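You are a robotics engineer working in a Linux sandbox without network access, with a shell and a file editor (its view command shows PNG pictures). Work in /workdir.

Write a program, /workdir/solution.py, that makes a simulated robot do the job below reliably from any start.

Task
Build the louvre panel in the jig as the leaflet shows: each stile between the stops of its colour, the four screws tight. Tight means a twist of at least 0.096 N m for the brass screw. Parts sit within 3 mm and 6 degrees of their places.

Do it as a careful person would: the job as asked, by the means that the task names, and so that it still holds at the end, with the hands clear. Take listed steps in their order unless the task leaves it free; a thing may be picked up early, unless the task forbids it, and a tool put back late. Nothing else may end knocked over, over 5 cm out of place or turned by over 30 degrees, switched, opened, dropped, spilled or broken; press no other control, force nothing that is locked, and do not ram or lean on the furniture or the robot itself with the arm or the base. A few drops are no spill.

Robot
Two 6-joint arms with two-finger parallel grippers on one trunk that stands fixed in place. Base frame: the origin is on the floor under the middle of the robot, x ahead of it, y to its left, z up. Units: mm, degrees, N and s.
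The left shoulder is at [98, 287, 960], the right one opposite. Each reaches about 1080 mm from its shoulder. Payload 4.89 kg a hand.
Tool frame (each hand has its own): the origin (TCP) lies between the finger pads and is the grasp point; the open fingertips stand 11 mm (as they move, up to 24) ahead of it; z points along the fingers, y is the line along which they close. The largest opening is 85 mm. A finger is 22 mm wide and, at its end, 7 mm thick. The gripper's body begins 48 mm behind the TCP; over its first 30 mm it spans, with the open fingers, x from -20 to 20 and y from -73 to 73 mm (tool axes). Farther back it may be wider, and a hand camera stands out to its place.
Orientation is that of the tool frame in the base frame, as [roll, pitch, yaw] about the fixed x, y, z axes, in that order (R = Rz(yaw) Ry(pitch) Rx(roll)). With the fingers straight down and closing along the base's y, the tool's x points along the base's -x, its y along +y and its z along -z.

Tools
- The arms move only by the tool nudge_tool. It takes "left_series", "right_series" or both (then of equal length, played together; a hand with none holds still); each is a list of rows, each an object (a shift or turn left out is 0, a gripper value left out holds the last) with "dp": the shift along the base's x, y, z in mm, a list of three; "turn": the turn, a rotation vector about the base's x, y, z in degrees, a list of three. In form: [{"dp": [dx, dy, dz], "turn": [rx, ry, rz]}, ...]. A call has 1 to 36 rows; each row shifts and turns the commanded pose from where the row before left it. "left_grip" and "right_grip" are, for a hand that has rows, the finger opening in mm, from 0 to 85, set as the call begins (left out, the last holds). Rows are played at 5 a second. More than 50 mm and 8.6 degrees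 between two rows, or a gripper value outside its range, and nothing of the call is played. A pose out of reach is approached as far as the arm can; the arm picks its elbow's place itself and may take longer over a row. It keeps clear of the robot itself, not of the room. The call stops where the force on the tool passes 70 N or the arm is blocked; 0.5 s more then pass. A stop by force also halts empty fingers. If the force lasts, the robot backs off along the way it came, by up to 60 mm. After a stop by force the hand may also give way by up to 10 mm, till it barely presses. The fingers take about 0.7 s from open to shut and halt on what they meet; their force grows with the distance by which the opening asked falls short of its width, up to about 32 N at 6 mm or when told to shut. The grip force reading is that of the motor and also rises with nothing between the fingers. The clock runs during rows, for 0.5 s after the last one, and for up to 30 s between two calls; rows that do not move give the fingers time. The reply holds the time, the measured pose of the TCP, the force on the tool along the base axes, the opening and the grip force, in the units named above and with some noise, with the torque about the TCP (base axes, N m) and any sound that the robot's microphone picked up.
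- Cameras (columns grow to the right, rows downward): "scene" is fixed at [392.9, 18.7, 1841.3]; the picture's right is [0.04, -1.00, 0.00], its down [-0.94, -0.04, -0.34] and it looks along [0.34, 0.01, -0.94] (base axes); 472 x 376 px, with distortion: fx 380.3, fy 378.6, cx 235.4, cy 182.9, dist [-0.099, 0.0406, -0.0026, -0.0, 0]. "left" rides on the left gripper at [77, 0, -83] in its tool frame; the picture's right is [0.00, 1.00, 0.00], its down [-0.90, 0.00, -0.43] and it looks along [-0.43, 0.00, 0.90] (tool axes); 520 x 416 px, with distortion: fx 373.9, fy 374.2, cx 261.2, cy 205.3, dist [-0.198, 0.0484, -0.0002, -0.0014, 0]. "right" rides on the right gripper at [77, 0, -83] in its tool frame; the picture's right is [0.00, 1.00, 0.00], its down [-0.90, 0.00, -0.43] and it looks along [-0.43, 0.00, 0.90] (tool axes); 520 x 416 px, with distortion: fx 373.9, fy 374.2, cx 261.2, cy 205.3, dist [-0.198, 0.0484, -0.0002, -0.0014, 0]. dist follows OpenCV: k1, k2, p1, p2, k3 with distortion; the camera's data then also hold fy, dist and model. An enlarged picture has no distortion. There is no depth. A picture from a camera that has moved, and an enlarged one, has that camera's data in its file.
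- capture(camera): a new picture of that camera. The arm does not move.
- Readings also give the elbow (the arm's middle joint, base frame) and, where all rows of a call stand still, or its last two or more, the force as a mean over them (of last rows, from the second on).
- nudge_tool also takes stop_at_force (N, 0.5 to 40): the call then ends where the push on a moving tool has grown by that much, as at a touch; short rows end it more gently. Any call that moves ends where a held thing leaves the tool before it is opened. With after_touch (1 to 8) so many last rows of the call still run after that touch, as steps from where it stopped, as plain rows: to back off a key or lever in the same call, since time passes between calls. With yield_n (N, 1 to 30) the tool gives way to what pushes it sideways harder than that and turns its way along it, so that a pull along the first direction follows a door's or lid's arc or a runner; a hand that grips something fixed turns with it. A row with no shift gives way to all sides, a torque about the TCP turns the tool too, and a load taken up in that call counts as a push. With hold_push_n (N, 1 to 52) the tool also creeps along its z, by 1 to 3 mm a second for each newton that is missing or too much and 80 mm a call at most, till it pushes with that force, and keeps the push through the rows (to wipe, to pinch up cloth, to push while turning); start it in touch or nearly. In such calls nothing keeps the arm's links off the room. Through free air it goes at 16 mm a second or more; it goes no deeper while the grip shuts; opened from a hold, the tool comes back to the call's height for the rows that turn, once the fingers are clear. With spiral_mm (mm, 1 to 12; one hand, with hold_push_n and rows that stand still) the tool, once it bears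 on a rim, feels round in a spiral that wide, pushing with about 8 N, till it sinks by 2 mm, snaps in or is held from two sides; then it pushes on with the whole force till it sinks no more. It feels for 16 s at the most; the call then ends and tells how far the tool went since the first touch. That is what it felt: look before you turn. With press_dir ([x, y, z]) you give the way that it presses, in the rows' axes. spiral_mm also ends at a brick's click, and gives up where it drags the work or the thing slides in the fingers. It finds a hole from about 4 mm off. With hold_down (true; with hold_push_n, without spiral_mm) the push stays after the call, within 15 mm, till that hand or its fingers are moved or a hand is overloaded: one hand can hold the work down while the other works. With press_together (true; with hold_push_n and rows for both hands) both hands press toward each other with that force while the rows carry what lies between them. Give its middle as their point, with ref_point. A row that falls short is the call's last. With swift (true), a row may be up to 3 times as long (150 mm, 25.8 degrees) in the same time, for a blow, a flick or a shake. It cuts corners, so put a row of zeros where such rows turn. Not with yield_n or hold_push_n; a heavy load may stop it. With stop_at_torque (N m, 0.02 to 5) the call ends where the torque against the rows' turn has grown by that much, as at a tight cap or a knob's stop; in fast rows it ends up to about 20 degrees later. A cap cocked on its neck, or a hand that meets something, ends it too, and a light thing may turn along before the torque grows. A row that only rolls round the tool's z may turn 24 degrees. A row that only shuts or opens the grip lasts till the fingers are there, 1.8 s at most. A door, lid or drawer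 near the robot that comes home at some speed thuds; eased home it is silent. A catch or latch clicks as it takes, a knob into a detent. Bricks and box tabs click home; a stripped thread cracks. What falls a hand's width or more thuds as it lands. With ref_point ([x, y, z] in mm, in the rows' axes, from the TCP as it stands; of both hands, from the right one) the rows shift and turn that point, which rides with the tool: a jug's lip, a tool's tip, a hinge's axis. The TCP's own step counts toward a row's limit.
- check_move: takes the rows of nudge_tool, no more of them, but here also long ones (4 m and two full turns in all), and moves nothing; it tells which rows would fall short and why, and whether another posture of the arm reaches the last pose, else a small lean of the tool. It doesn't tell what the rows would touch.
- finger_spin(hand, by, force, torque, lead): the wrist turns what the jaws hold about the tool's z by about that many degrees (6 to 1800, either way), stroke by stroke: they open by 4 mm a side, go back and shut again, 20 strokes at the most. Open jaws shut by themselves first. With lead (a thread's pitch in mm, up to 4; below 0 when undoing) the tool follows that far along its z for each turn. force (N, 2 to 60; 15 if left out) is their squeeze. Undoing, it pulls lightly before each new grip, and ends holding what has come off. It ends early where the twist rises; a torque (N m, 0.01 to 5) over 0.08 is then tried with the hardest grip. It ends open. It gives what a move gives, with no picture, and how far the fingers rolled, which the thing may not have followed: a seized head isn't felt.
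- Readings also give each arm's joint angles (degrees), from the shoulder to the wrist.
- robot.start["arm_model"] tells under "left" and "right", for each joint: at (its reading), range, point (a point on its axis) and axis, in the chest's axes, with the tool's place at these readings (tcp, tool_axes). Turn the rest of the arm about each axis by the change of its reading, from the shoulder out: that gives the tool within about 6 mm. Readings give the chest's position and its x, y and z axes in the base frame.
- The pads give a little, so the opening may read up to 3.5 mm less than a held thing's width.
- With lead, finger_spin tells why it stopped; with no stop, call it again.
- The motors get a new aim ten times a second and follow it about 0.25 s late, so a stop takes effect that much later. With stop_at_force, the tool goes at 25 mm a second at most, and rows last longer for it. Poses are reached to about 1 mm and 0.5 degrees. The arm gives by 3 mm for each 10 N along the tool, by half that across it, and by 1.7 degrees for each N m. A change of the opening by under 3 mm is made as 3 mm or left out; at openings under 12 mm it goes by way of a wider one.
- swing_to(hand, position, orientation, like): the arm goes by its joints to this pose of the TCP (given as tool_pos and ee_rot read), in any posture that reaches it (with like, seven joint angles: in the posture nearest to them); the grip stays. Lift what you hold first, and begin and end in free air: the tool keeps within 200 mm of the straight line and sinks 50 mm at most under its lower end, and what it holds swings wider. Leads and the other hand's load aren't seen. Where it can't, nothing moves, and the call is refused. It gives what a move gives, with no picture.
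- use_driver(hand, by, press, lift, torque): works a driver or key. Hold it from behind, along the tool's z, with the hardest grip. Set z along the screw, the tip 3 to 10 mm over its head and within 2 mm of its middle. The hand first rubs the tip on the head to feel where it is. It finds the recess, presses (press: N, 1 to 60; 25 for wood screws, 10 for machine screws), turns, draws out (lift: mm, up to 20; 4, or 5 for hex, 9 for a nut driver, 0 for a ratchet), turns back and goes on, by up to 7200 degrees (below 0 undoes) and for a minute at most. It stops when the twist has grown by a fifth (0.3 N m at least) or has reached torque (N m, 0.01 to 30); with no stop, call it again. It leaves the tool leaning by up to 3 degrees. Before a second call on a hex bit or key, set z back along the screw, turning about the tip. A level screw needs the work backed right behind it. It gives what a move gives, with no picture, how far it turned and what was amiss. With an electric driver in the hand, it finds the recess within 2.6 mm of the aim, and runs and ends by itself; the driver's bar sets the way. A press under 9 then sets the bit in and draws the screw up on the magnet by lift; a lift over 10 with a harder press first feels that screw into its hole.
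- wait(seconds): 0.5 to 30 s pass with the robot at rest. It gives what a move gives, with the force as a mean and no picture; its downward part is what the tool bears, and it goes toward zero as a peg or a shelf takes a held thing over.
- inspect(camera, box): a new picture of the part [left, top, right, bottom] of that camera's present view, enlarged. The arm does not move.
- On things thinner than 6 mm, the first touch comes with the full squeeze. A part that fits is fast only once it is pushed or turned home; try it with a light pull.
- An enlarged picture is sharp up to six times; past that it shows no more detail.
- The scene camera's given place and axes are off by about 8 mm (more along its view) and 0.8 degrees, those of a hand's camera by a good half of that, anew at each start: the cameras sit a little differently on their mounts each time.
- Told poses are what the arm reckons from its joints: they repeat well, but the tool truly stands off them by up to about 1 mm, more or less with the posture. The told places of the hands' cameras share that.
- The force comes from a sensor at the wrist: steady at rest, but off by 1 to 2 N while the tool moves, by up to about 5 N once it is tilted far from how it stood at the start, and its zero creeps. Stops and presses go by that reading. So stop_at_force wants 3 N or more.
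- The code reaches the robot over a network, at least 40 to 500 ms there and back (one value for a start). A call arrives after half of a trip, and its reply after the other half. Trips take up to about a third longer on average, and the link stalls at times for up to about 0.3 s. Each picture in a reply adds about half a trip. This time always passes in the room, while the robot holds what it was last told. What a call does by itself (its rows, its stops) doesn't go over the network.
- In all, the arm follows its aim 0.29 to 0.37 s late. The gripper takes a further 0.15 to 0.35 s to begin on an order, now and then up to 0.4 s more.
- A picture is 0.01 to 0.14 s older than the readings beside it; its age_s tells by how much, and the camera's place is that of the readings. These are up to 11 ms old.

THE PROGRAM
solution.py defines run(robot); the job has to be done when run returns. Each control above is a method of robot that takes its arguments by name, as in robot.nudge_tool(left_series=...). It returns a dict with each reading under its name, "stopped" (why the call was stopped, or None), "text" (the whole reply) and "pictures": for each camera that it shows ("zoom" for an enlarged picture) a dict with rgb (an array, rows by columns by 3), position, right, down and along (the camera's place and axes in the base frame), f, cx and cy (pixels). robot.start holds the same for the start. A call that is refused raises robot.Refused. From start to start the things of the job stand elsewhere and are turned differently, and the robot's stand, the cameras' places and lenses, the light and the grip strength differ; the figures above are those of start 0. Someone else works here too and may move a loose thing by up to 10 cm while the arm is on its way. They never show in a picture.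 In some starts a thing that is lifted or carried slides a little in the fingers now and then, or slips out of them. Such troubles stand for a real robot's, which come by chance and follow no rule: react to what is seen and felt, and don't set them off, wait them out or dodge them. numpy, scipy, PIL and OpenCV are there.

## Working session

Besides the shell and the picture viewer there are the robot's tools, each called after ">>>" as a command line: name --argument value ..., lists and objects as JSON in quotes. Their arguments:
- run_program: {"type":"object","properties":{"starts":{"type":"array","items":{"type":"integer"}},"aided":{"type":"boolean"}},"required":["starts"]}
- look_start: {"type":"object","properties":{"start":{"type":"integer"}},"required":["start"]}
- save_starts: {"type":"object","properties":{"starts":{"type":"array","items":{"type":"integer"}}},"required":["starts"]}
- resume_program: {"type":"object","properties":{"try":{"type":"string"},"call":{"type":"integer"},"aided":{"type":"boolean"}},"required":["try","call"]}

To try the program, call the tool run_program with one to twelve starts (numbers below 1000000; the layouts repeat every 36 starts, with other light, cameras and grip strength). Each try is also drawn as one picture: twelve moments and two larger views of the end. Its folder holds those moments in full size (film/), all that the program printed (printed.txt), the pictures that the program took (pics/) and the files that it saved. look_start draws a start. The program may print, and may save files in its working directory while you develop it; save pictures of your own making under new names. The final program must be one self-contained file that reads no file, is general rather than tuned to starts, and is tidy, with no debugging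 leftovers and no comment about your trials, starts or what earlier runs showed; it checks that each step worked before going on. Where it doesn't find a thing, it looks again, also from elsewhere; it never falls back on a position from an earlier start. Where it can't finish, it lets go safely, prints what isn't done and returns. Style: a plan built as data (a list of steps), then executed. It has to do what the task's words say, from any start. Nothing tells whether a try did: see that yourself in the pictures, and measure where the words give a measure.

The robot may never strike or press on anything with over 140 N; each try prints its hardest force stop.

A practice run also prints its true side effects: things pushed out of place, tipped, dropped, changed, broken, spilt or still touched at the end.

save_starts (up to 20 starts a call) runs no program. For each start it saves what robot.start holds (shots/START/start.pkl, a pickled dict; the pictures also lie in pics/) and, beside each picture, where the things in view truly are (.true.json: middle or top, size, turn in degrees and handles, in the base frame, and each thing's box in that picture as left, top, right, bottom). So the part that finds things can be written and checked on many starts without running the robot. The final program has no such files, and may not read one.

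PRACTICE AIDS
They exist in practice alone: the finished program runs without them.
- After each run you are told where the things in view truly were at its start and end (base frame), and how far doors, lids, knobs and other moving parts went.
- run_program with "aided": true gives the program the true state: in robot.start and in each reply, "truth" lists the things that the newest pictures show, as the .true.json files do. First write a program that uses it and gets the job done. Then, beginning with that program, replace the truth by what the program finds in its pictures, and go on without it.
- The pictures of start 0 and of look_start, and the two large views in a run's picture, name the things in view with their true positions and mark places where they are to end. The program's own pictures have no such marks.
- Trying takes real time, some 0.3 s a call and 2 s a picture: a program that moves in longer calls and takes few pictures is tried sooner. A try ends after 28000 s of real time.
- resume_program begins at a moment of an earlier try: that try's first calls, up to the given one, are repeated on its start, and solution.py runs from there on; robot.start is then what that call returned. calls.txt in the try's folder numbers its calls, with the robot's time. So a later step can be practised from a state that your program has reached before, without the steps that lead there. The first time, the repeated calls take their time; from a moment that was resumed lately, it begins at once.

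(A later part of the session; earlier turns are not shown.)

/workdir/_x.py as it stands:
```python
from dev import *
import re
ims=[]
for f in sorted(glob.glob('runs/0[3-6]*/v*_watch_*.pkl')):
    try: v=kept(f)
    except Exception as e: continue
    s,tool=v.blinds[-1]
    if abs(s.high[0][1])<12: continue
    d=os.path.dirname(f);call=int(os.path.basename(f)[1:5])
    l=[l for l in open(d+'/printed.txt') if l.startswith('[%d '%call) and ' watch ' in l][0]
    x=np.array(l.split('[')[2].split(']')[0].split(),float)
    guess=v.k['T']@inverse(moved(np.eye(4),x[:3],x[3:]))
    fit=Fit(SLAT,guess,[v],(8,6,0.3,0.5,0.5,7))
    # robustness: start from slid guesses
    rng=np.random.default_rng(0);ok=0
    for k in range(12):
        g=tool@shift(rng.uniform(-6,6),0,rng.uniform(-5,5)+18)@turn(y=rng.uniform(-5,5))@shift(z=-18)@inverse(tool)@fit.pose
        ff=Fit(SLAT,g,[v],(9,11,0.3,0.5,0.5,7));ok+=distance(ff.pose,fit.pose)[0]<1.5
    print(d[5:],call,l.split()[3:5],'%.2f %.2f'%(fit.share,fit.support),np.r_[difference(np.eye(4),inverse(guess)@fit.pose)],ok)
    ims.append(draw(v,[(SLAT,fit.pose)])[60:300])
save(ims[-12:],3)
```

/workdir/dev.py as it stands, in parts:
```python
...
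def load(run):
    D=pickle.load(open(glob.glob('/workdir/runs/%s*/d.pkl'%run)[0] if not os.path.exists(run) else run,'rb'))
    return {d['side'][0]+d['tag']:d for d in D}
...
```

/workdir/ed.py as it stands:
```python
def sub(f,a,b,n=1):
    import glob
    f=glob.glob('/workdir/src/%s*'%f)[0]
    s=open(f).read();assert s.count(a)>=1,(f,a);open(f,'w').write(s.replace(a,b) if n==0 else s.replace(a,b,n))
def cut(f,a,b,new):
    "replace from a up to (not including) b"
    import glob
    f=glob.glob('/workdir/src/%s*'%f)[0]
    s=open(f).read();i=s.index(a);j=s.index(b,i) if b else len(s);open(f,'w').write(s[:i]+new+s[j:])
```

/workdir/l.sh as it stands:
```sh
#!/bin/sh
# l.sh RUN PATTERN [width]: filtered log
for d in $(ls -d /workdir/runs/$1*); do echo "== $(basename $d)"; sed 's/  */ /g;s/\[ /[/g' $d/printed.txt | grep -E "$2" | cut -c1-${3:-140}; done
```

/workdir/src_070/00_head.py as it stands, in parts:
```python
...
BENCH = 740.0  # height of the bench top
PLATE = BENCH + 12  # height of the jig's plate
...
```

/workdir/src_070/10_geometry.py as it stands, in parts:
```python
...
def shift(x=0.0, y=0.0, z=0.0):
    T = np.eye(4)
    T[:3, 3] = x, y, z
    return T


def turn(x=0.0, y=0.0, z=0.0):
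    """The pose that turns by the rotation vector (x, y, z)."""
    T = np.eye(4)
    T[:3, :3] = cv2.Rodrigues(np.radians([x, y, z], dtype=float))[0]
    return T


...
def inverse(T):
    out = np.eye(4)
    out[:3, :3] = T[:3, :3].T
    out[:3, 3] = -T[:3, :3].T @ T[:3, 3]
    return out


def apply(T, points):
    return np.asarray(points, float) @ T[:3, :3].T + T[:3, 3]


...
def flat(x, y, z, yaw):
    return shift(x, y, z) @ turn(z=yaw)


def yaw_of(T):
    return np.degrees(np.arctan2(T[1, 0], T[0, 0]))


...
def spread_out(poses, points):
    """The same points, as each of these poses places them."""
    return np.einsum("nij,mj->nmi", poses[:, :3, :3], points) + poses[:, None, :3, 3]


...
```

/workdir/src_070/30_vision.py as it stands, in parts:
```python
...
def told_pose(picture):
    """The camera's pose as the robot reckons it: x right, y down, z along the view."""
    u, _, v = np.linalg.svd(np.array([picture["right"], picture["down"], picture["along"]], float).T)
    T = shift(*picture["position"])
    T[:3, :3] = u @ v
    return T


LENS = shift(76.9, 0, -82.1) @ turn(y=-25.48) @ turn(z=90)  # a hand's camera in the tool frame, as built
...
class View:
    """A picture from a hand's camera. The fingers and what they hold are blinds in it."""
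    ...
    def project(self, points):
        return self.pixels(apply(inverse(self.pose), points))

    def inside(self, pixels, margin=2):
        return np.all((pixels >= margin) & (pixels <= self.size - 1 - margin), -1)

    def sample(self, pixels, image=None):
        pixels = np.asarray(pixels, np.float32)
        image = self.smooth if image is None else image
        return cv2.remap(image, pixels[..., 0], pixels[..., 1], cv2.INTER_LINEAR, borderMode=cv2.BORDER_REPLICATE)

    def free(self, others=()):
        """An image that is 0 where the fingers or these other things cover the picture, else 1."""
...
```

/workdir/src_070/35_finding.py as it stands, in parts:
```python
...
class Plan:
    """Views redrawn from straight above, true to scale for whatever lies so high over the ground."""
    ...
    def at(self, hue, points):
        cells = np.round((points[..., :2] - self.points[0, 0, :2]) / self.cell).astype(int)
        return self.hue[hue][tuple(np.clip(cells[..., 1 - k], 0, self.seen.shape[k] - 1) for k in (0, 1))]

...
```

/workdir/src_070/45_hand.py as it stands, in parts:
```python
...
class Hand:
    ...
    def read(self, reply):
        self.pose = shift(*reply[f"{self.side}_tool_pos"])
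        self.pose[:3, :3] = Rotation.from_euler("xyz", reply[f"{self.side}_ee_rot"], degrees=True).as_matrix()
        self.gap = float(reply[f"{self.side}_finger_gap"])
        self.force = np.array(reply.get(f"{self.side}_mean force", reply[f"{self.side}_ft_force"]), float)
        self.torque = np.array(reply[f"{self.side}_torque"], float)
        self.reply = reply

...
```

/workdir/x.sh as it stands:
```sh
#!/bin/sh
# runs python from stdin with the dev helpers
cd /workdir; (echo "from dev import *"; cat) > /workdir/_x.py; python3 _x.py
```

```bash
cd /workdir && for r in 068 069 070; do ./l.sh $r 'leaflet' 150 | grep -v '^==' ; done; ls runs | tail -15
```

```text
[46 79] leaflet 0.98 <[1039.4 -41.1 740. ] r[0. 0. 16.]>
[46 79] leaflet 1.00 <[1002.7 81.4 740. ] r[0. 0. -20.]>
[46 74] leaflet 0.92 <[1082.2 -1.1 740. ] r[0. 0. -14.]>
[46 86] leaflet 0.97 <[1000.9 108.1 740. ] r[0. 0. -16.]>
[46 80] leaflet 0.99 <[1020.4 85.9 740. ] r[0. 0. -18.]>
[46 87] leaflet 0.88 <[1036.9 -102.6 740. ] r[0. 0. 0.]>
[46 86] leaflet 0.84 <[1014.1 -65.9 740. ] r[0. 0. -18.]>
[46 96] leaflet 1.00 <[948.6 74.7 740. ] r[0. 0. -2.]>
[46 91] leaflet 0.86 <[1030.2 -84.8 740. ] r[0. 0. -10.]>
[46 81] leaflet 0.99 <[995.7 -42.1 740. ] r[0. 0. 0.]>
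[46 76] leaflet 0.99 <[1019.4 -48. 740. ] r[0. 0. 10.]>
[46 76] leaflet 0.89 <[1025.6 129.6 740. ] r[0. 0. 10.]>
[46 78] leaflet 0.99 <[1009.4 73.6 740. ] r[0. 0. -22.]>
[46 81] leaflet 1.00 <[958.8 116.2 740. ] r[0. 0. -2.]>
[46 87] leaflet 0.99 <[1050.7 -185.3 740. ] r[0. 0. 0.]>
[46 86] leaflet 0.98 <[1002.2 -107.5 740. ] r[0. 0. 18.]>
[46 76] leaflet 1.00 <[998.6 -0.4 740. ] r[0. 0. 0.]>
[46 78] leaflet 0.98 <[1008.4 -139.4 740. ] r[0. 0. 18.]>
[46 81] leaflet 0.92 <[1022.2 -130.9 740. ] r[0. 0. -4.]>
[46 75] leaflet 0.81 <[1034.9 26.2 740. ] r[0. 0. -8.]>
[46 77] leaflet 1.00 <[975.6 6.5 740. ] r[0. 0. 2.]>
[46 78] leaflet 0.99 <[961.8 -61.7 740. ] r[0. 0. 6.]>
[46 94] leaflet 0.99 <[981.3 31.4 740. ] r[0. 0. -16.]>
[46 84] leaflet 0.84 <[1045.9 17.1 740. ] r[0. 0. -18.]>
[46 84] leaflet 0.99 <[972.3 -76.3 740. ] r[0. 0. 4.]>
[46 84] leaflet 1.00 <[996.1 -50.4 740. ] r[0. 0. 0.]>
[46 81] leaflet 0.58 <[957.7 243. 740. ] r[0. 0. -2.]>
[46 93] leaflet 0.99 <[994.5 100.1 740. ] r[0. 0. 2.]>
[46 80] leaflet 0.99 <[973.8 81.5 740. ] r[0. 0. -6.]>
[46 80] leaflet 0.98 <[1037.3 -36.5 740. ] r[0. 0. 16.]>
[46 75] leaflet 0.99 <[1022.9 75.3 740. ] r[0. 0. 4.]>
[46 80] leaflet 0.99 <[1000.1 79.7 740. ] r[0. 0. -20.]>
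[46 90] leaflet 0.98 <[1038.1 -115.2 740. ] r[0. 0. 4.]>
[46 86] leaflet 0.92 <[1082. -0.1 740. ] r[0. 0. -14.]>
[46 76] leaflet 0.94 <[1087.3 -115. 740. ] r[0. 0. 18.]>
[46 86] leaflet 0.99 <[1007.8 10.8 740. ] r[0. 0. -4.]>
069_start1052
069_start1053
069_start1054
070_start1055
070_start1056
070_start1057
070_start1058
070_start1059
070_start1060
070_start1061
070_start1062
070_start1063
070_start1064
070_start1065
070_start1066
```

```bash
cd /workdir; ls runs/070_start1057 | head -30; ls runs/070_start1057/pics | head -20; grep -n "LEAFLET_FOOT" -A6 src/35* src/20* | head -40; cat mont.py; python3 - <<E
import json,glob
for f in glob.glob('shots/13/pics/*.true.json'):
    d=json.load(open(f))
    for t in (d if isinstance(d,list) else d.get('things',d)):
        if 'leaf' in str(t): print(f,t)
E
```

```text
calls.txt
ck_01.pkl
ck_02.pkl
ck_03.pkl
ck_04.pkl
film
film.png
pics
printed.txt
replies.txt
solution.py
v0072_pre_red_stile_0.pkl
v0076_hover_red_stile_1.pkl
v0085_load_red_stile_2.pkl
v0099_panel_3.pkl
v0103_pre_blue_stile_4.pkl
v0107_hover_blue_stile_5.pkl
v0123_pre_blue_stile_6.pkl
v0127_hover_blue_stile_7.pkl
v0142_pre_blue_stile_8.pkl
v0146_hover_blue_stile_9.pkl
v0161_pre_blue_stile_10.pkl
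v0165_hover_blue_stile_11.pkl
v0179_pre_blue_stile_12.pkl
v0183_hover_blue_stile_13.pkl
v0210_pre_blue_stile_14.pkl
v0214_hover_blue_stile_15.pkl
v0238_pre_blue_stile_16.pkl
v0242_hover_blue_stile_17.pkl
v0264_pre_blue_stile_18.pkl
000_left.json
000_left.png
000_right.json
000_right.png
000_scene.json
000_scene.png
005_right.json
005_right.png
008_right.json
008_right.png
014_right.json
014_right.png
018_right.json
018_right.png
023_right.json
023_right.png
027_right.json
027_right.png
033_left.json
033_left.png
src/35_finding.py:120:LEAFLET_FOOT = [("white", 1, [((3, 14), (-210, 210))]), ("white", -1, [((-14, -3), (-190, 190))]),
src/35_finding.py-121-                ("white", -0.2, both_sides((3, 14), (212, 240)))]
src/35_finding.py-122-
src/35_finding.py-123-
src/35_finding.py-124-def fit_jig(view, guess):
src/35_finding.py-125-    """For a camera that is not calibrated: the share of edges found, the jig's pose, and the camera's offset along its view."""
src/35_finding.py-126-    fits = []
import sys,glob,cv2,numpy as np,os
run,cols,scale=sys.argv[1],int(sys.argv[2]),float(sys.argv[3])
fs=sorted(glob.glob(f'runs/{run}/pics/*.png'))
sel=[]
for a in sys.argv[4:]:
    lo,_,hi=a.partition('-');hi=hi or lo
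    sel+=[f for f in fs if int(lo)<=int(os.path.basename(f).split('_')[0])<=int(hi)]
ims=[]
for f in sel:
    im=cv2.resize(cv2.imread(f),None,fx=scale,fy=scale,interpolation=cv2.INTER_AREA if scale<1 else cv2.INTER_CUBIC)
    cv2.putText(im,os.path.basename(f)[:-4],(3,14),0,0.5,(0,255,255),1);ims.append(im)
while len(ims)%cols: ims.append(ims[0]*0)
cv2.imwrite('pics/s.png',np.vstack([np.hstack(ims[k:k+cols]) for k in range(0,len(ims),cols)]))
```

```bash
cd /workdir && grep -n "class Plan" -A62 src/*.py | cut -d- -f3- | cut -c1-150
```

```text
src/35_finding.py:57:class Plan:
    """Views redrawn from straight above, true to scale for whatever lies so high over the ground."""

    def __init__(self, views, height, centre, half, cell=2.0, others=(), ground=level_bench):
        self.ground, self.cell, self.centre = ground, cell, np.array(centre[:2], float)
        xs, ys = (c + np.arange(-(h // cell), h // cell + 1) * cell for c, h in zip(centre, half))
        spots = np.stack(np.meshgrid(xs, ys), -1)
        self.points = np.dstack([spots, ground(spots) + height])
        layers = []
        for view in views:
            pixels = view.project(self.points)
            seen = view.inside(pixels) & (view.sample(pixels, view.free(others)) > 0.9)
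            layers.append((hues(view.sample(pixels)), seen))
        self.seen = sum(seen.astype(np.float32) for _, seen in layers)
        self.hue = {name: np.float32(sum(maps[name] * seen for maps, seen in layers) / np.maximum(self.seen, 1)) ** 2
                    for name in layers[0][0]}

    def at(self, hue, points):
        cells = np.round((points[..., :2] - self.points[0, 0, :2]) / self.cell).astype(int)
        return self.hue[hue][tuple(np.clip(cells[..., 1 - k], 0, self.seen.shape[k] - 1) for k in (0, 1))]

    def scan(self, pattern, yaws, count, apart=20.0):
        """The best poses on the ground for a pattern of (hue, weight, [(xs, ys), ...]) patches, as (score, pose) pairs."""
        rows, cols = self.seen.shape
        size = int(np.hypot(rows, cols)) | 1
        pad = int(max(np.abs(patches).max() for _, _, patches in pattern) / self.cell) + 2
        size += 2 * pad
        total = sum(max(weight, 0) for _, weight, _ in pattern)
        peaks = []
        for yaw in yaws:
            R = turn(z=yaw)[:2, :2]
            warp = np.c_[R, (np.array([cols, rows]) - 1) / 2 - R @ np.full(2, (size - 1) / 2)]
            sums = {name: cv2.integral(cv2.warpAffine(self.hue[name], warp, (size, size), flags=cv2.WARP_INVERSE_MAP + 1),
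                                       sdepth=cv2.CV_32F) for name in {name for name, _, _ in pattern}}
            score = np.zeros((size - 2 * pad,) * 2, np.float32)
            for name, weight, patches in pattern:
                bounds = np.floor(np.sort(patches) / self.cell + 0.999).astype(int) + pad
                area = np.prod(bounds[..., 1] - bounds[..., 0], 1).sum()
                for xs, ys in bounds:
                    for (x, y), sign in zip(itertools.product(xs, ys), (1, -1, -1, 1)):
                        score += sums[name][y:y + len(score), x:x + len(score)] * (sign * weight / area / total)
            for _ in range(count):
                _, best, _, spot = cv2.minMaxLoc(score)
                xy = self.centre + R @ (np.array(spot) + pad - (size - 1) / 2) * self.cell
                peaks.append((best, xy, yaw))
                cv2.circle(score, spot, int(apart / self.cell), -1.0, -1)
        found = []
        for best, xy, yaw in sorted(peaks, key=lambda peak: -peak[0]):
            if len(found) < count and all(np.linalg.norm(xy - T[:2, 3]) > apart for _, T in found):
                found.append((best, flat(*xy, self.ground(xy), yaw)))
        return found


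def both_ends(xs, ys):
    return [(xs, ys), ((-xs[0], -xs[1]), ys)]


def both_sides(xs, ys):
    return [(xs, ys), (xs, (-ys[0], -ys[1]))]


JIG_PATTERN = [("red", 1, both_sides((-119, -79), (137, 153))), ("blue", 1, both_sides((79, 119), (137, 153))),
               ("red", -0.4, both_sides((-75, -60), (137, 153))), ("blue", -0.4, both_sides((123, 138), (137, 153)))]
```

```bash
cd /workdir && ls runs/070_start1057/pics | grep png | sed -n 10,22p; python3 mont.py 070_start1057 3 0.8 42-47; ls shots/13 shots/13/pics; grep -o '"name": "[a-z ]*leaflet[^}]*}' shots/13/pics/*scene.true.json | head -3; python3 -c "
import json
d=json.load(open('shots/13/pics/000_scene.true.json'))
print(str(d)[:300])"
```

```text
033_left.png
038_left.png
042_left.png
047_left.png
051_left.png
056_left.png
060_right.png
066_left.png
070_left.png
074_left.png
080_right.png
084_right.png
087_right.png
shots/13:
pics
start.pkl

shots/13/pics:
000_left.json
000_left.png
000_left.true.json
000_right.json
000_right.png
000_right.true.json
000_scene.json
000_scene.png
000_scene.true.json
{'time_s': 0.0, 'things': [{'name': 'red-tipped stile', 'centre': [819.0, -215.0, 758.0], 'size': [270.0, 30.0, 36.0], 'yaw': -7.0, 'tilt': 0, 'foot_top_z': [740.0, 776.0], 'box': [288, 110, 314, 181]}, {'name': 'louvre rail', 'centre': [813.0, -477.0, 758.0], 'size': [30.0, 169.0, 36.0], 'yaw': -10
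```

View /workdir/pics/s.png

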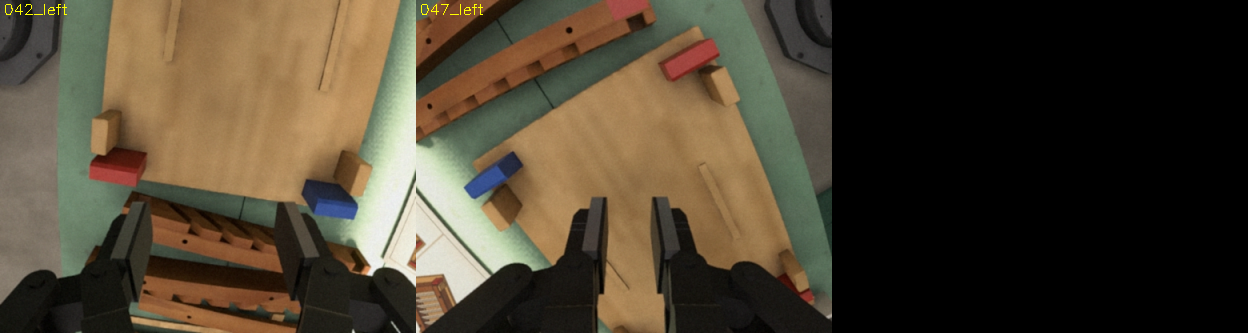

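```bash
cd /workdir && python3 mont.py 070_start1057 2 1.0 56-60; python3 -c "
import json,glob
for s in range(36):
  d=json.load(open(f'shots/{s}/pics/000_scene.true.json'))
  j=[t for t in d['things'] if 'jig' in t['name']]
  for t in d['things']:
    if 'leaf' in t['name']: print(s,t['centre'],t['size'],t['yaw'],t['tilt'],j and j[0]['centre'])
"; grep -n "class PngRun" -A40 dev.py
```

```text
115:class PngRun:
116-    "views rebuilt from the pictures of a final-build run"
117-    def __init__(s,name,jig):
118-        s.dir='runs/%s/pics/'%name;c='/tmp/cal_%s.pkl'%name
119-        s.files={int(os.path.basename(f).split('_')[0]):f for f in glob.glob(s.dir+'*.png')};s.nums=sorted(s.files)[1:]
120-        s.h={k:types.SimpleNamespace(tint=np.ones(3),mount=np.eye(4),load=None) for k in('left','right')}
121-        if os.path.exists(c): s.h=pickle.load(open(c,'rb'));return
122-        first=min(n for n in s.nums if 'left' in s.files[n]);k=s.nums.index(first)
123-        for side,ns in(('right',s.nums[k-5:k]),('left',s.nums[k:k+5])):
124-            P=[s.view(n,g) for n,g in zip(ns,(85,35,55,20,45))];h=s.h[side]
125-            _,J,along=fit_jig(P[0],flat(*jig,PLATE,0))
126-            for v in P: v.pose=v.told@shift(z=along)
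127-            h.mount,h.jig,q=calibrate(P,J);h.tint=tint_from(P[0],h.jig);print(side,q,h.jig[:3,3])
128-        pickle.dump(s.h,open(c,'wb'))
129-    def view(s,n,gap=85):
130-        p=pic(s.files[n]);h=s.h['left' if 'left' in s.files[n] else 'right'];h.gap=gap;h.pose=told_pose(p)@inverse(LENS)
131-        return View(p,h)
```

View /workdir/pics/s.png

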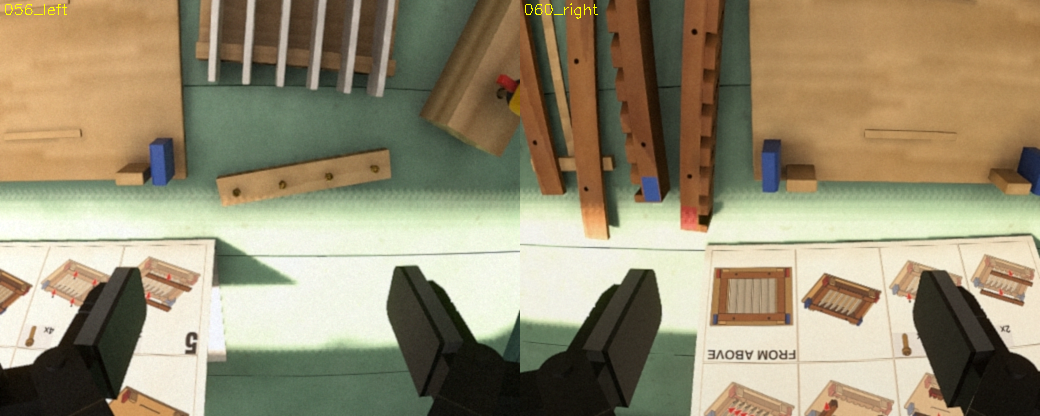

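```bash
cd /workdir && sed -n 1,56p src/35*; grep -n "class View" -A62 src/30* | cut -d- -f2- | cut -c1-140; grep -n "def ck" -A14 dev.py
```

```text
# ---------------------------------------------------------------- finding things by colour

def ramp(value, low, high):
    return np.clip((value - low) / (high - low), 0, 1)


def tint_from(view, jig):
    """The gains that give the bench in front of the jig its usual colour. The view has none applied."""
    spots = apply(jig, list(itertools.product(range(-152, -134, 3), range(-170, 171, 5), (BENCH - PLATE,))))
    colours = view.sample(view.project(spots[view.sees(spots)])[None])[0]
    r, g, b = np.median(colours[colours.max(1) <= np.percentile(colours.max(1), 30)], 0)
    gains = np.array([0.82 * g / r, 1.0, 0.81 * g / b])
    return gains / gains.min()


def hues(rgb):
    """How much each pixel looks like each of the colours that matter here, from 0 to 1."""
    r, g, b = (rgb[..., k] + 8.0 for k in range(3))
    warm, cool = np.log(r / g), np.log(b / g)
    lit = ramp(np.maximum(np.maximum(r, g), b), 45, 75)
    speck = cv2.morphologyEx(cool + 0.3 * warm, cv2.MORPH_BLACKHAT, np.ones((13, 13), np.uint8))
    red = ramp(warm + cool, 0.15, 0.4) * ramp(warm, 0.2, 0.35) * lit
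    return {"red": red,
            "blue": ramp(cool, 0.15, 0.35) * ramp(warm, 0.1, 0.0) * lit,
            "brown": ramp(warm, 0.25, 0.32) * (1 - red),
            "yellow": ramp(cool, -0.9, -1.2) * ramp(warm, 0.55, 0.4) * lit,
            "green": ramp(warm, -0.03, -0.12) * ramp(cool, 0.12, 0.05),
            "wood": np.maximum(ramp(warm, 0.03, 0.1) * ramp(cool, -0.17, -0.27), ramp(r, 240, 255)),
            "brass": ramp(speck, 0.04, 0.22) * ramp(cool, -0.3, -0.5) * ramp(warm, 0.62, 0.5),
            "white": ramp(np.abs(warm - 0.03), 0.13, 0.07) * ramp(cool, -0.24, -0.17) * ramp(cool, 0.15, 0.08) * lit}


class Relief:
    """The height of the known things' tops, or of the bench, over an area."""

    def __init__(self, things, centre, reach, swell=0.0):
        self.corner, steps = np.array(centre[:2]) - reach, np.arange(0, 2 * reach + 2, 2.0)
        floor = np.stack(np.broadcast_arrays(self.corner[0] + steps[:, None], self.corner[1] + steps, BENCH), -1)
        eye, shares = np.array([*centre[:2], 1e6]), np.ones(len(steps) ** 2)
        for shape, T in things:
            back = inverse(T)
            shares = np.minimum(shares, shape.meets(apply(back, eye), apply(back, floor.reshape(-1, 3))))
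        self.heights = np.float32(eye[2] + shares * (BENCH - eye[2])).reshape(len(steps), -1)
        self.heights = cv2.dilate(self.heights, cv2.getStructuringElement(cv2.MORPH_ELLIPSE, (int(swell) | 1,) * 2))

    def __call__(self, points):
        cells = np.clip(np.round((points[..., :2] - self.corner) / 2), 0, len(self.heights) - 1).astype(int)
        return self.heights[cells[..., 0], cells[..., 1]]


def level_bench(points):
    return np.full(points.shape[:-1], BENCH)


25:class View:
    """A picture from a hand's camera. The fingers and what they hold are blinds in it."""

    def __init__(self, picture, hand):
        self.rgb = np.minimum(np.asarray(picture["rgb"], np.float32) * np.float32(hand.tint), 255)
        self.told = told_pose(picture)
        self.pose, self.tool = self.told @ hand.mount, self.told @ inverse(LENS)
        self.tool[:3, 3] = hand.pose[:3, 3]
        self.blinds = [(gripper_shape(hand.gap), self.tool)]
        if hand.load:
            self.blinds.append((hand.load[0], self.tool @ hand.load[1]))
        self.focal = np.array([picture["f"], picture.get("fy", picture["f"])], float)
        self.centre = np.array([picture["cx"], picture["cy"]], float)
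        self.dist = np.array(picture.get("dist", np.zeros(5)), float)
        self.size = np.array(self.rgb.shape[1::-1])
        self.smooth = cv2.GaussianBlur(self.rgb, (0, 0), 0.7)

    def pixels(self, local):
        """Where points in the camera's frame fall in the picture."""
        depth = np.maximum(local[..., 2], 1.0)
        x, y = local[..., 0] / depth, local[..., 1] / depth
        k1, k2, p1, p2, k3 = self.dist
        r = np.minimum(x * x + y * y, 4.0)
        bent = [x * k + 2 * p1 * x * y + p2 * (r + 2 * x * x), y * k + p1 * (r + 2 * y * y) + 2 * p2 * x * y]
        return np.stack(bent, -1) * self.focal + self.centre

    def project(self, points):
        return self.pixels(apply(inverse(self.pose), points))

    def inside(self, pixels, margin=2):
        return np.all((pixels >= margin) & (pixels <= self.size - 1 - margin), -1)

    def sample(self, pixels, image=None):
        pixels = np.asarray(pixels, np.float32)
        image = self.smooth if image is None else image
        return cv2.remap(image, pixels[..., 0], pixels[..., 1], cv2.INTER_LINEAR, borderMode=cv2.BORDER_REPLICATE)

    def free(self, others=()):
        """An image that is 0 where the fingers or these other things cover the picture, else 1."""
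        mask = np.ones(self.rgb.shape[:2], np.float32)
        for shape, T in [*self.blinds, *others]:
            for low, high in zip(shape.low - 2, shape.high + 2):
                steps = [np.linspace(a, b, 7) for a, b in zip(low, high)]
                local = apply(inverse(self.pose) @ T, list(itertools.product(*steps)))
                local = local[local[:, 2] > 0.3 * np.hypot(local[:, 0], local[:, 1])]
                if len(local):
                    cv2.fillConvexPoly(mask, cv2.convexHull(self.pixels(local).astype(np.int32)), 0.0)
        return mask

    def sees(self, points, others=(), own=None):
        points = np.atleast_2d(points)
        blinds = [blind for blind in self.blinds if blind[0] is not own]
        eye = self.pose[:3, 3]
        return self.inside(self.project(points)) & ~hidden(eye, points, blinds, 1.5) & ~hidden(eye, points, others, 0.3)


class Trace:
    """The visible edge pieces of a shape in a view, and how the picture changes across each."""
    STEP = 0.5

    def __init__(self, view, shape, T, others, reach):
        self.view = view
87:def ck(path): return pickle.load(open(glob.glob(path)[0],'rb'))
88-def world_at(path):
89-    d=ck(path);W={}
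90-    for k,T in d['poses'].items():
91-        v=d['shapes'][k]
92-        if isinstance(v,str): s=eval(v)
93-        else: s=Shape.__new__(Shape);s.__dict__.update(v)
94-        W[k]=(s,T)
95-    return W
96-def note(*a):
97-    print(*[('<%s r%s>'%(x[:3,3].round(1),Rotation.from_matrix(x[:3,:3]).as_euler('xyz',degrees=True).round(1)) if isinstance(x,np.ndarray) and x.shape==(4,4) else '%.2f'%x if isinstance(x,(float,np.floating)) else x) for x in a])
98-def views_of(run,ckn,side,a,b,gap=85):
99-    h=ck('runs/%s/ck_%02d.pkl'%(run,ckn))['hands'][side]
100-    fs=[f for f in sorted(glob.glob('runs/%s/pics/*_%s.png'%(run,side))) if a<=int(os.path.basename(f).split('_')[0])<=b]
101-    return [View(pic(f),gap,h['mount'],h['tint']) for f in fs]
```

```bash
cd /workdir && cat > lf.py <<'E'
def leaf_views(d):
    c=ck(d+'/ck_01.pkl');fs=sorted(glob.glob(d+'/pics/*.png'),key=lambda f:int(os.path.basename(f).split('_')[0]))
    fs=[f for f in fs if not os.path.basename(f).startswith('000')]
    k=min(i for i,f in enumerate(fs) if 'left' in f);vs=[]
    for f,side in zip(fs[k+5:k+7],('left','right')):
        assert side in f
        h=c['hands'][side];p=pic(f)
        vs.append(View(p,types.SimpleNamespace(tint=h['tint'],mount=h['mount'],load=None,gap=85,pose=told_pose(p)@inverse(LENS))))
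    return vs,c
E
./x.sh <<'E'
exec(open('lf.py').read())
ims=[]
for d in ['070_start1057','070_start1056','070_start1058','069_start1050','068_start1037','069_start1054']:
    vs,c=leaf_views('runs/'+d)
    T=c['poses']['leaflet'] if '1057' not in d else flat(963,-5,BENCH,-2)@turn(y=35)
    ys,zs=np.meshgrid(np.arange(250,-250,-1.),np.arange(300,-30,-1.))
    P=apply(T,np.stack([0*ys,ys,zs],-1))
    acc=0;n=0
    for v in vs:
        px=v.project(P);seen=v.inside(px)&(v.sample(px,v.free())>0.9)
        acc=acc+v.sample(px)*seen[...,None];n=n+seen
    ims.append((acc/np.maximum(n,1)[...,None]).astype(np.uint8)[...,::-1])
cv2.imwrite('pics/s.png',np.vstack([np.hstack(ims[:3]),np.hstack(ims[3:])]))
E
```

```text
(no output)
```

View /workdir/pics/s.png

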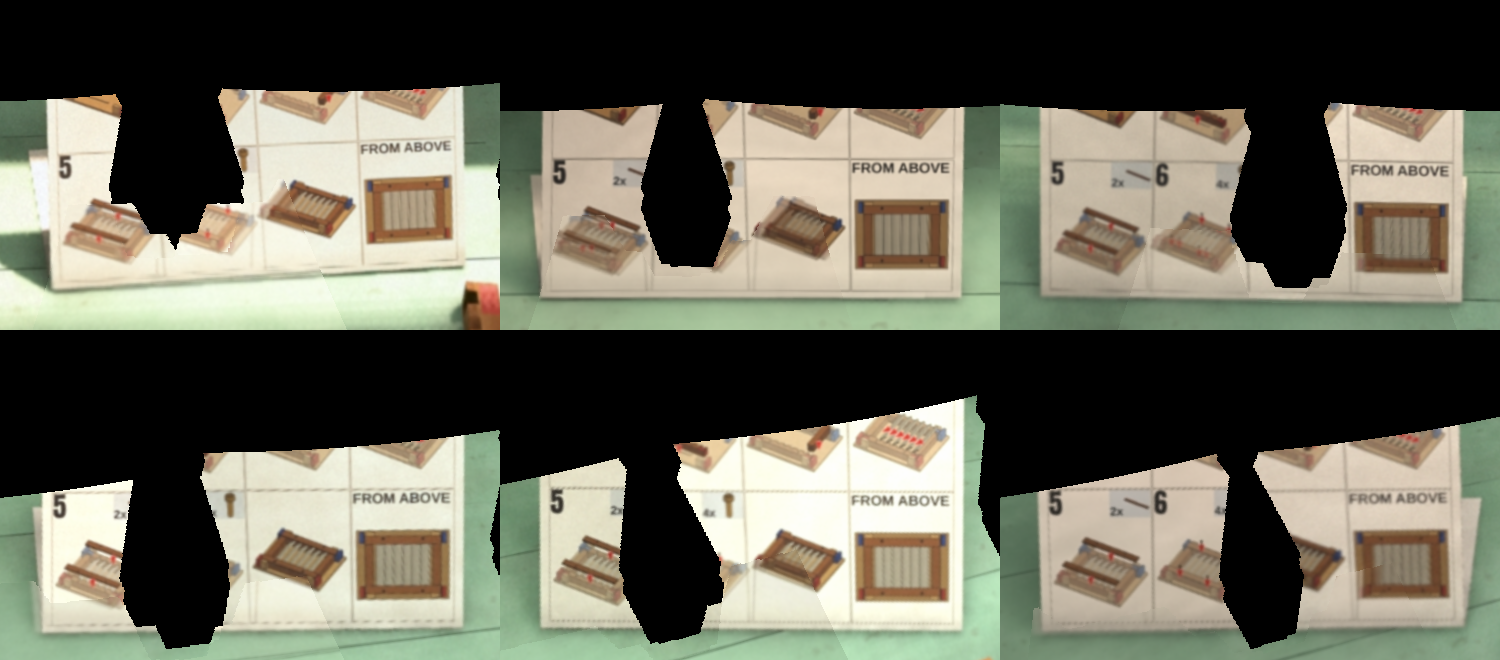

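```bash
cd /workdir && python3 - <<'E'
from ed import *
cut('35','LEAFLET_FOOT = ','def fit_jig','''LEAFLET_LINES = [  # (hue, weight, height along the board, from, to): its foot, its sides, and the frame printed on it
    ("white", 0.4, 8, -205, 205), ("white", -0.4, -8, -190, 190),
    ("white", 0.1, 150, -205, -190), ("white", -0.1, 150, -230, -215),
    ("white", 0.1, 150, 190, 205), ("white", -0.1, 150, 215, 230),
    ("brown", 0.2, 37, -190, -113), ("brown", -0.2, 20, -190, -113),
    ("brown", 0.2, 92, -190, -113), ("brown", -0.2, 110, -190, -113)]


def find_leaflet(views, jig):
    """The score and the pose of the leaflet, which leans back beyond the jig."""
    feet = apply(jig, [*itertools.product(range(130, 400, 3), range(-300, 301, 5), [BENCH - PLATE])])
    turns = np.array([turn(z=yaw) @ turn(y=35) for yaw in range(-40, 41, 2)])
    scores = np.zeros((len(turns), len(feet)))
    for hue, weight, up, *ends in LEAFLET_LINES:
        lines = spread_out(turns, np.array([(0, y, up) for y in np.arange(*ends, 7)]))
        plan = Plan(views, lines[0, 0, 2], feet.mean(0), (330, 540))
        scores += [weight * plan.at(hue, feet[:, None] + line).mean(1) for line in lines]
    way, foot = np.unravel_index(scores.argmax(), scores.shape)
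    return scores.max(), shift(*feet[foot]) @ turns[way]


''')
E
sed -n 112,146p src/35*; ./x.sh <<'E'
exec(open('lf.py').read())
import time,multiprocessing as mp
def f(d):
    try:
        vs,c=leaf_views(d)
    except Exception as e: return d[5:]+' '+repr(e)[:40]
    t=time.time();s,T=find_leaflet(vs,c['hands']['right']['jig']);O=c['poses']['leaflet']
    return '%s %.2f %s %.0f | %.1fs'%(d[5:].replace('_start','/'),s,(inverse(O@turn(y=-35))@T)[:2,3].round(),yaw_of(T)-yaw_of(O),time.time()-t)
ds=[d for r in('065','068','069','070') for d in sorted(glob.glob('runs/%s_*'%r))]
with mp.get_context('fork').Pool(2) as p: R=p.map(f,ds)
for k in range(0,len(R),2): print('    '.join(R[k:k+2]))
E
```

```text
def both_sides(xs, ys):
    return [(xs, ys), (xs, (-ys[0], -ys[1]))]


JIG_PATTERN = [("red", 1, both_sides((-119, -79), (137, 153))), ("blue", 1, both_sides((79, 119), (137, 153))),
               ("red", -0.4, both_sides((-75, -60), (137, 153))), ("blue", -0.4, both_sides((123, 138), (137, 153)))]
LEAFLET_LINES = [  # (hue, weight, height along the board, from, to): its foot, its sides, and the frame printed on it
    ("white", 0.4, 8, -205, 205), ("white", -0.4, -8, -190, 190),
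    ("white", 0.1, 150, -205, -190), ("white", -0.1, 150, -230, -215),
    ("white", 0.1, 150, 190, 205), ("white", -0.1, 150, 215, 230),
    ("brown", 0.2, 37, -190, -113), ("brown", -0.2, 20, -190, -113),
    ("brown", 0.2, 92, -190, -113), ("brown", -0.2, 110, -190, -113)]


def find_leaflet(views, jig):
    """The score and the pose of the leaflet, which leans back beyond the jig."""
    feet = apply(jig, [*itertools.product(range(130, 400, 3), range(-300, 301, 5), [BENCH - PLATE])])
    turns = np.array([turn(z=yaw) @ turn(y=35) for yaw in range(-40, 41, 2)])
    scores = np.zeros((len(turns), len(feet)))
    for hue, weight, up, *ends in LEAFLET_LINES:
        lines = spread_out(turns, np.array([(0, y, up) for y in np.arange(*ends, 7)]))
        plan = Plan(views, lines[0, 0, 2], feet.mean(0), (330, 540))
        scores += [weight * plan.at(hue, feet[:, None] + line).mean(1) for line in lines]
    way, foot = np.unravel_index(scores.argmax(), scores.shape)
    return scores.max(), shift(*feet[foot]) @ turns[way]


def fit_jig(view, guess):
    """For a camera that is not calibrated: the share of edges found, the jig's pose, and the camera's offset along its view."""
    fits = []
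    for along in range(-24, 25, 6):
        view.pose = view.told @ shift(z=along)
        fit = Fit(JIG, guess, [view], (12, 12, 3, 0.6, 0.6, 3))
065/1000 0.83 [ 2. -1.] 0 | 2.7s    065/1001 0.91 [-1.  4.] 0 | 2.4s
065/1002 0.93 [-1.  0.] 0 | 2.6s    065/1003 0.88 [ 0. -0.] 0 | 2.7s
065/1004 0.83 [ 2. -1.] 0 | 2.5s    065/1005 0.99 [1. 2.] 0 | 2.7s
065/1006 0.92 [2. 4.] 0 | 2.8s    065/1007 0.83 [0. 1.] 0 | 2.6s
065/1008 0.96 [-2. -5.] 0 | 2.7s    065/1009 0.82 [ 4. 16.] 0 | 2.5s
065/1010 0.82 [  1. -15.] -2 | 2.7s    065_start1011 AssertionError()
068/1024 0.84 [ 4. -1.] -2 | 2.4s    068/1026 0.86 [-1. -2.] 0 | 2.7s
068/1028 0.90 [-4. -1.] 2 | 2.5s    068/1034 0.92 [-3. -0.] 0 | 2.7s
068/1035 0.82 [-2.  2.] 0 | 2.6s    068/1036 0.92 [ 4. -3.] 0 | 2.5s
068/1037 0.90 [-1.  4.] 0 | 2.5s    068/1038 0.93 [-1.  0.] 0 | 2.7s
068/1039 0.91 [-2. -0.] 0 | 2.5s    068/1040 0.85 [2. 7.] 0 | 2.4s
068/1041 0.99 [2. 2.] 0 | 2.4s    068/1042 0.88 [3. 4.] -2 | 2.6s
069/1043 0.78 [-5. -1.] 2 | 2.7s    069/1044 0.94 [-2.  3.] 0 | 2.5s
069/1045 0.86 [-2. -1.] 2 | 2.6s    069/1046 0.84 [-3. -7.] 0 | 2.5s
069/1047 0.97 [ 0. -0.] 0 | 2.7s    069/1048 0.86 [-1. -7.] 0 | 2.8s
069/1049 0.96 [-1.  5.] 0 | 2.6s    069/1050 0.80 [-4. -2.] 2 | 2.6s
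069/1051 0.95 [1. 4.] 0 | 2.5s    069/1052 0.98 [-2. -4.] 0 | 2.7s
069/1053 0.78 [ 0. -2.] 0 | 2.7s    069/1054 0.82 [2. 3.] 0 | 2.6s
070/1055 0.97 [-1.  1.] 0 | 2.7s    070/1056 0.97 [ 2. -5.] 0 | 2.7s
070/1057 0.75 [168. -15.] -0 | 2.7s    070/1058 1.00 [4. 4.] -2 | 2.6s
070/1059 0.98 [-3. -2.] 0 | 2.7s    070/1060 0.96 [ 4. -7.] -2 | 2.7s
070/1061 1.00 [2. 4.] 0 | 2.6s    070/1062 0.85 [-0.  5.] 0 | 2.7s
070/1063 0.71 [-3. 23.] 2 | 2.6s    070/1064 0.93 [-4. -1.] 2 | 2.5s
070/1065 0.88 [-3. -0.] 0 | 2.7s    070/1066 0.97 [2. 3.] 0 | 2.5s
```

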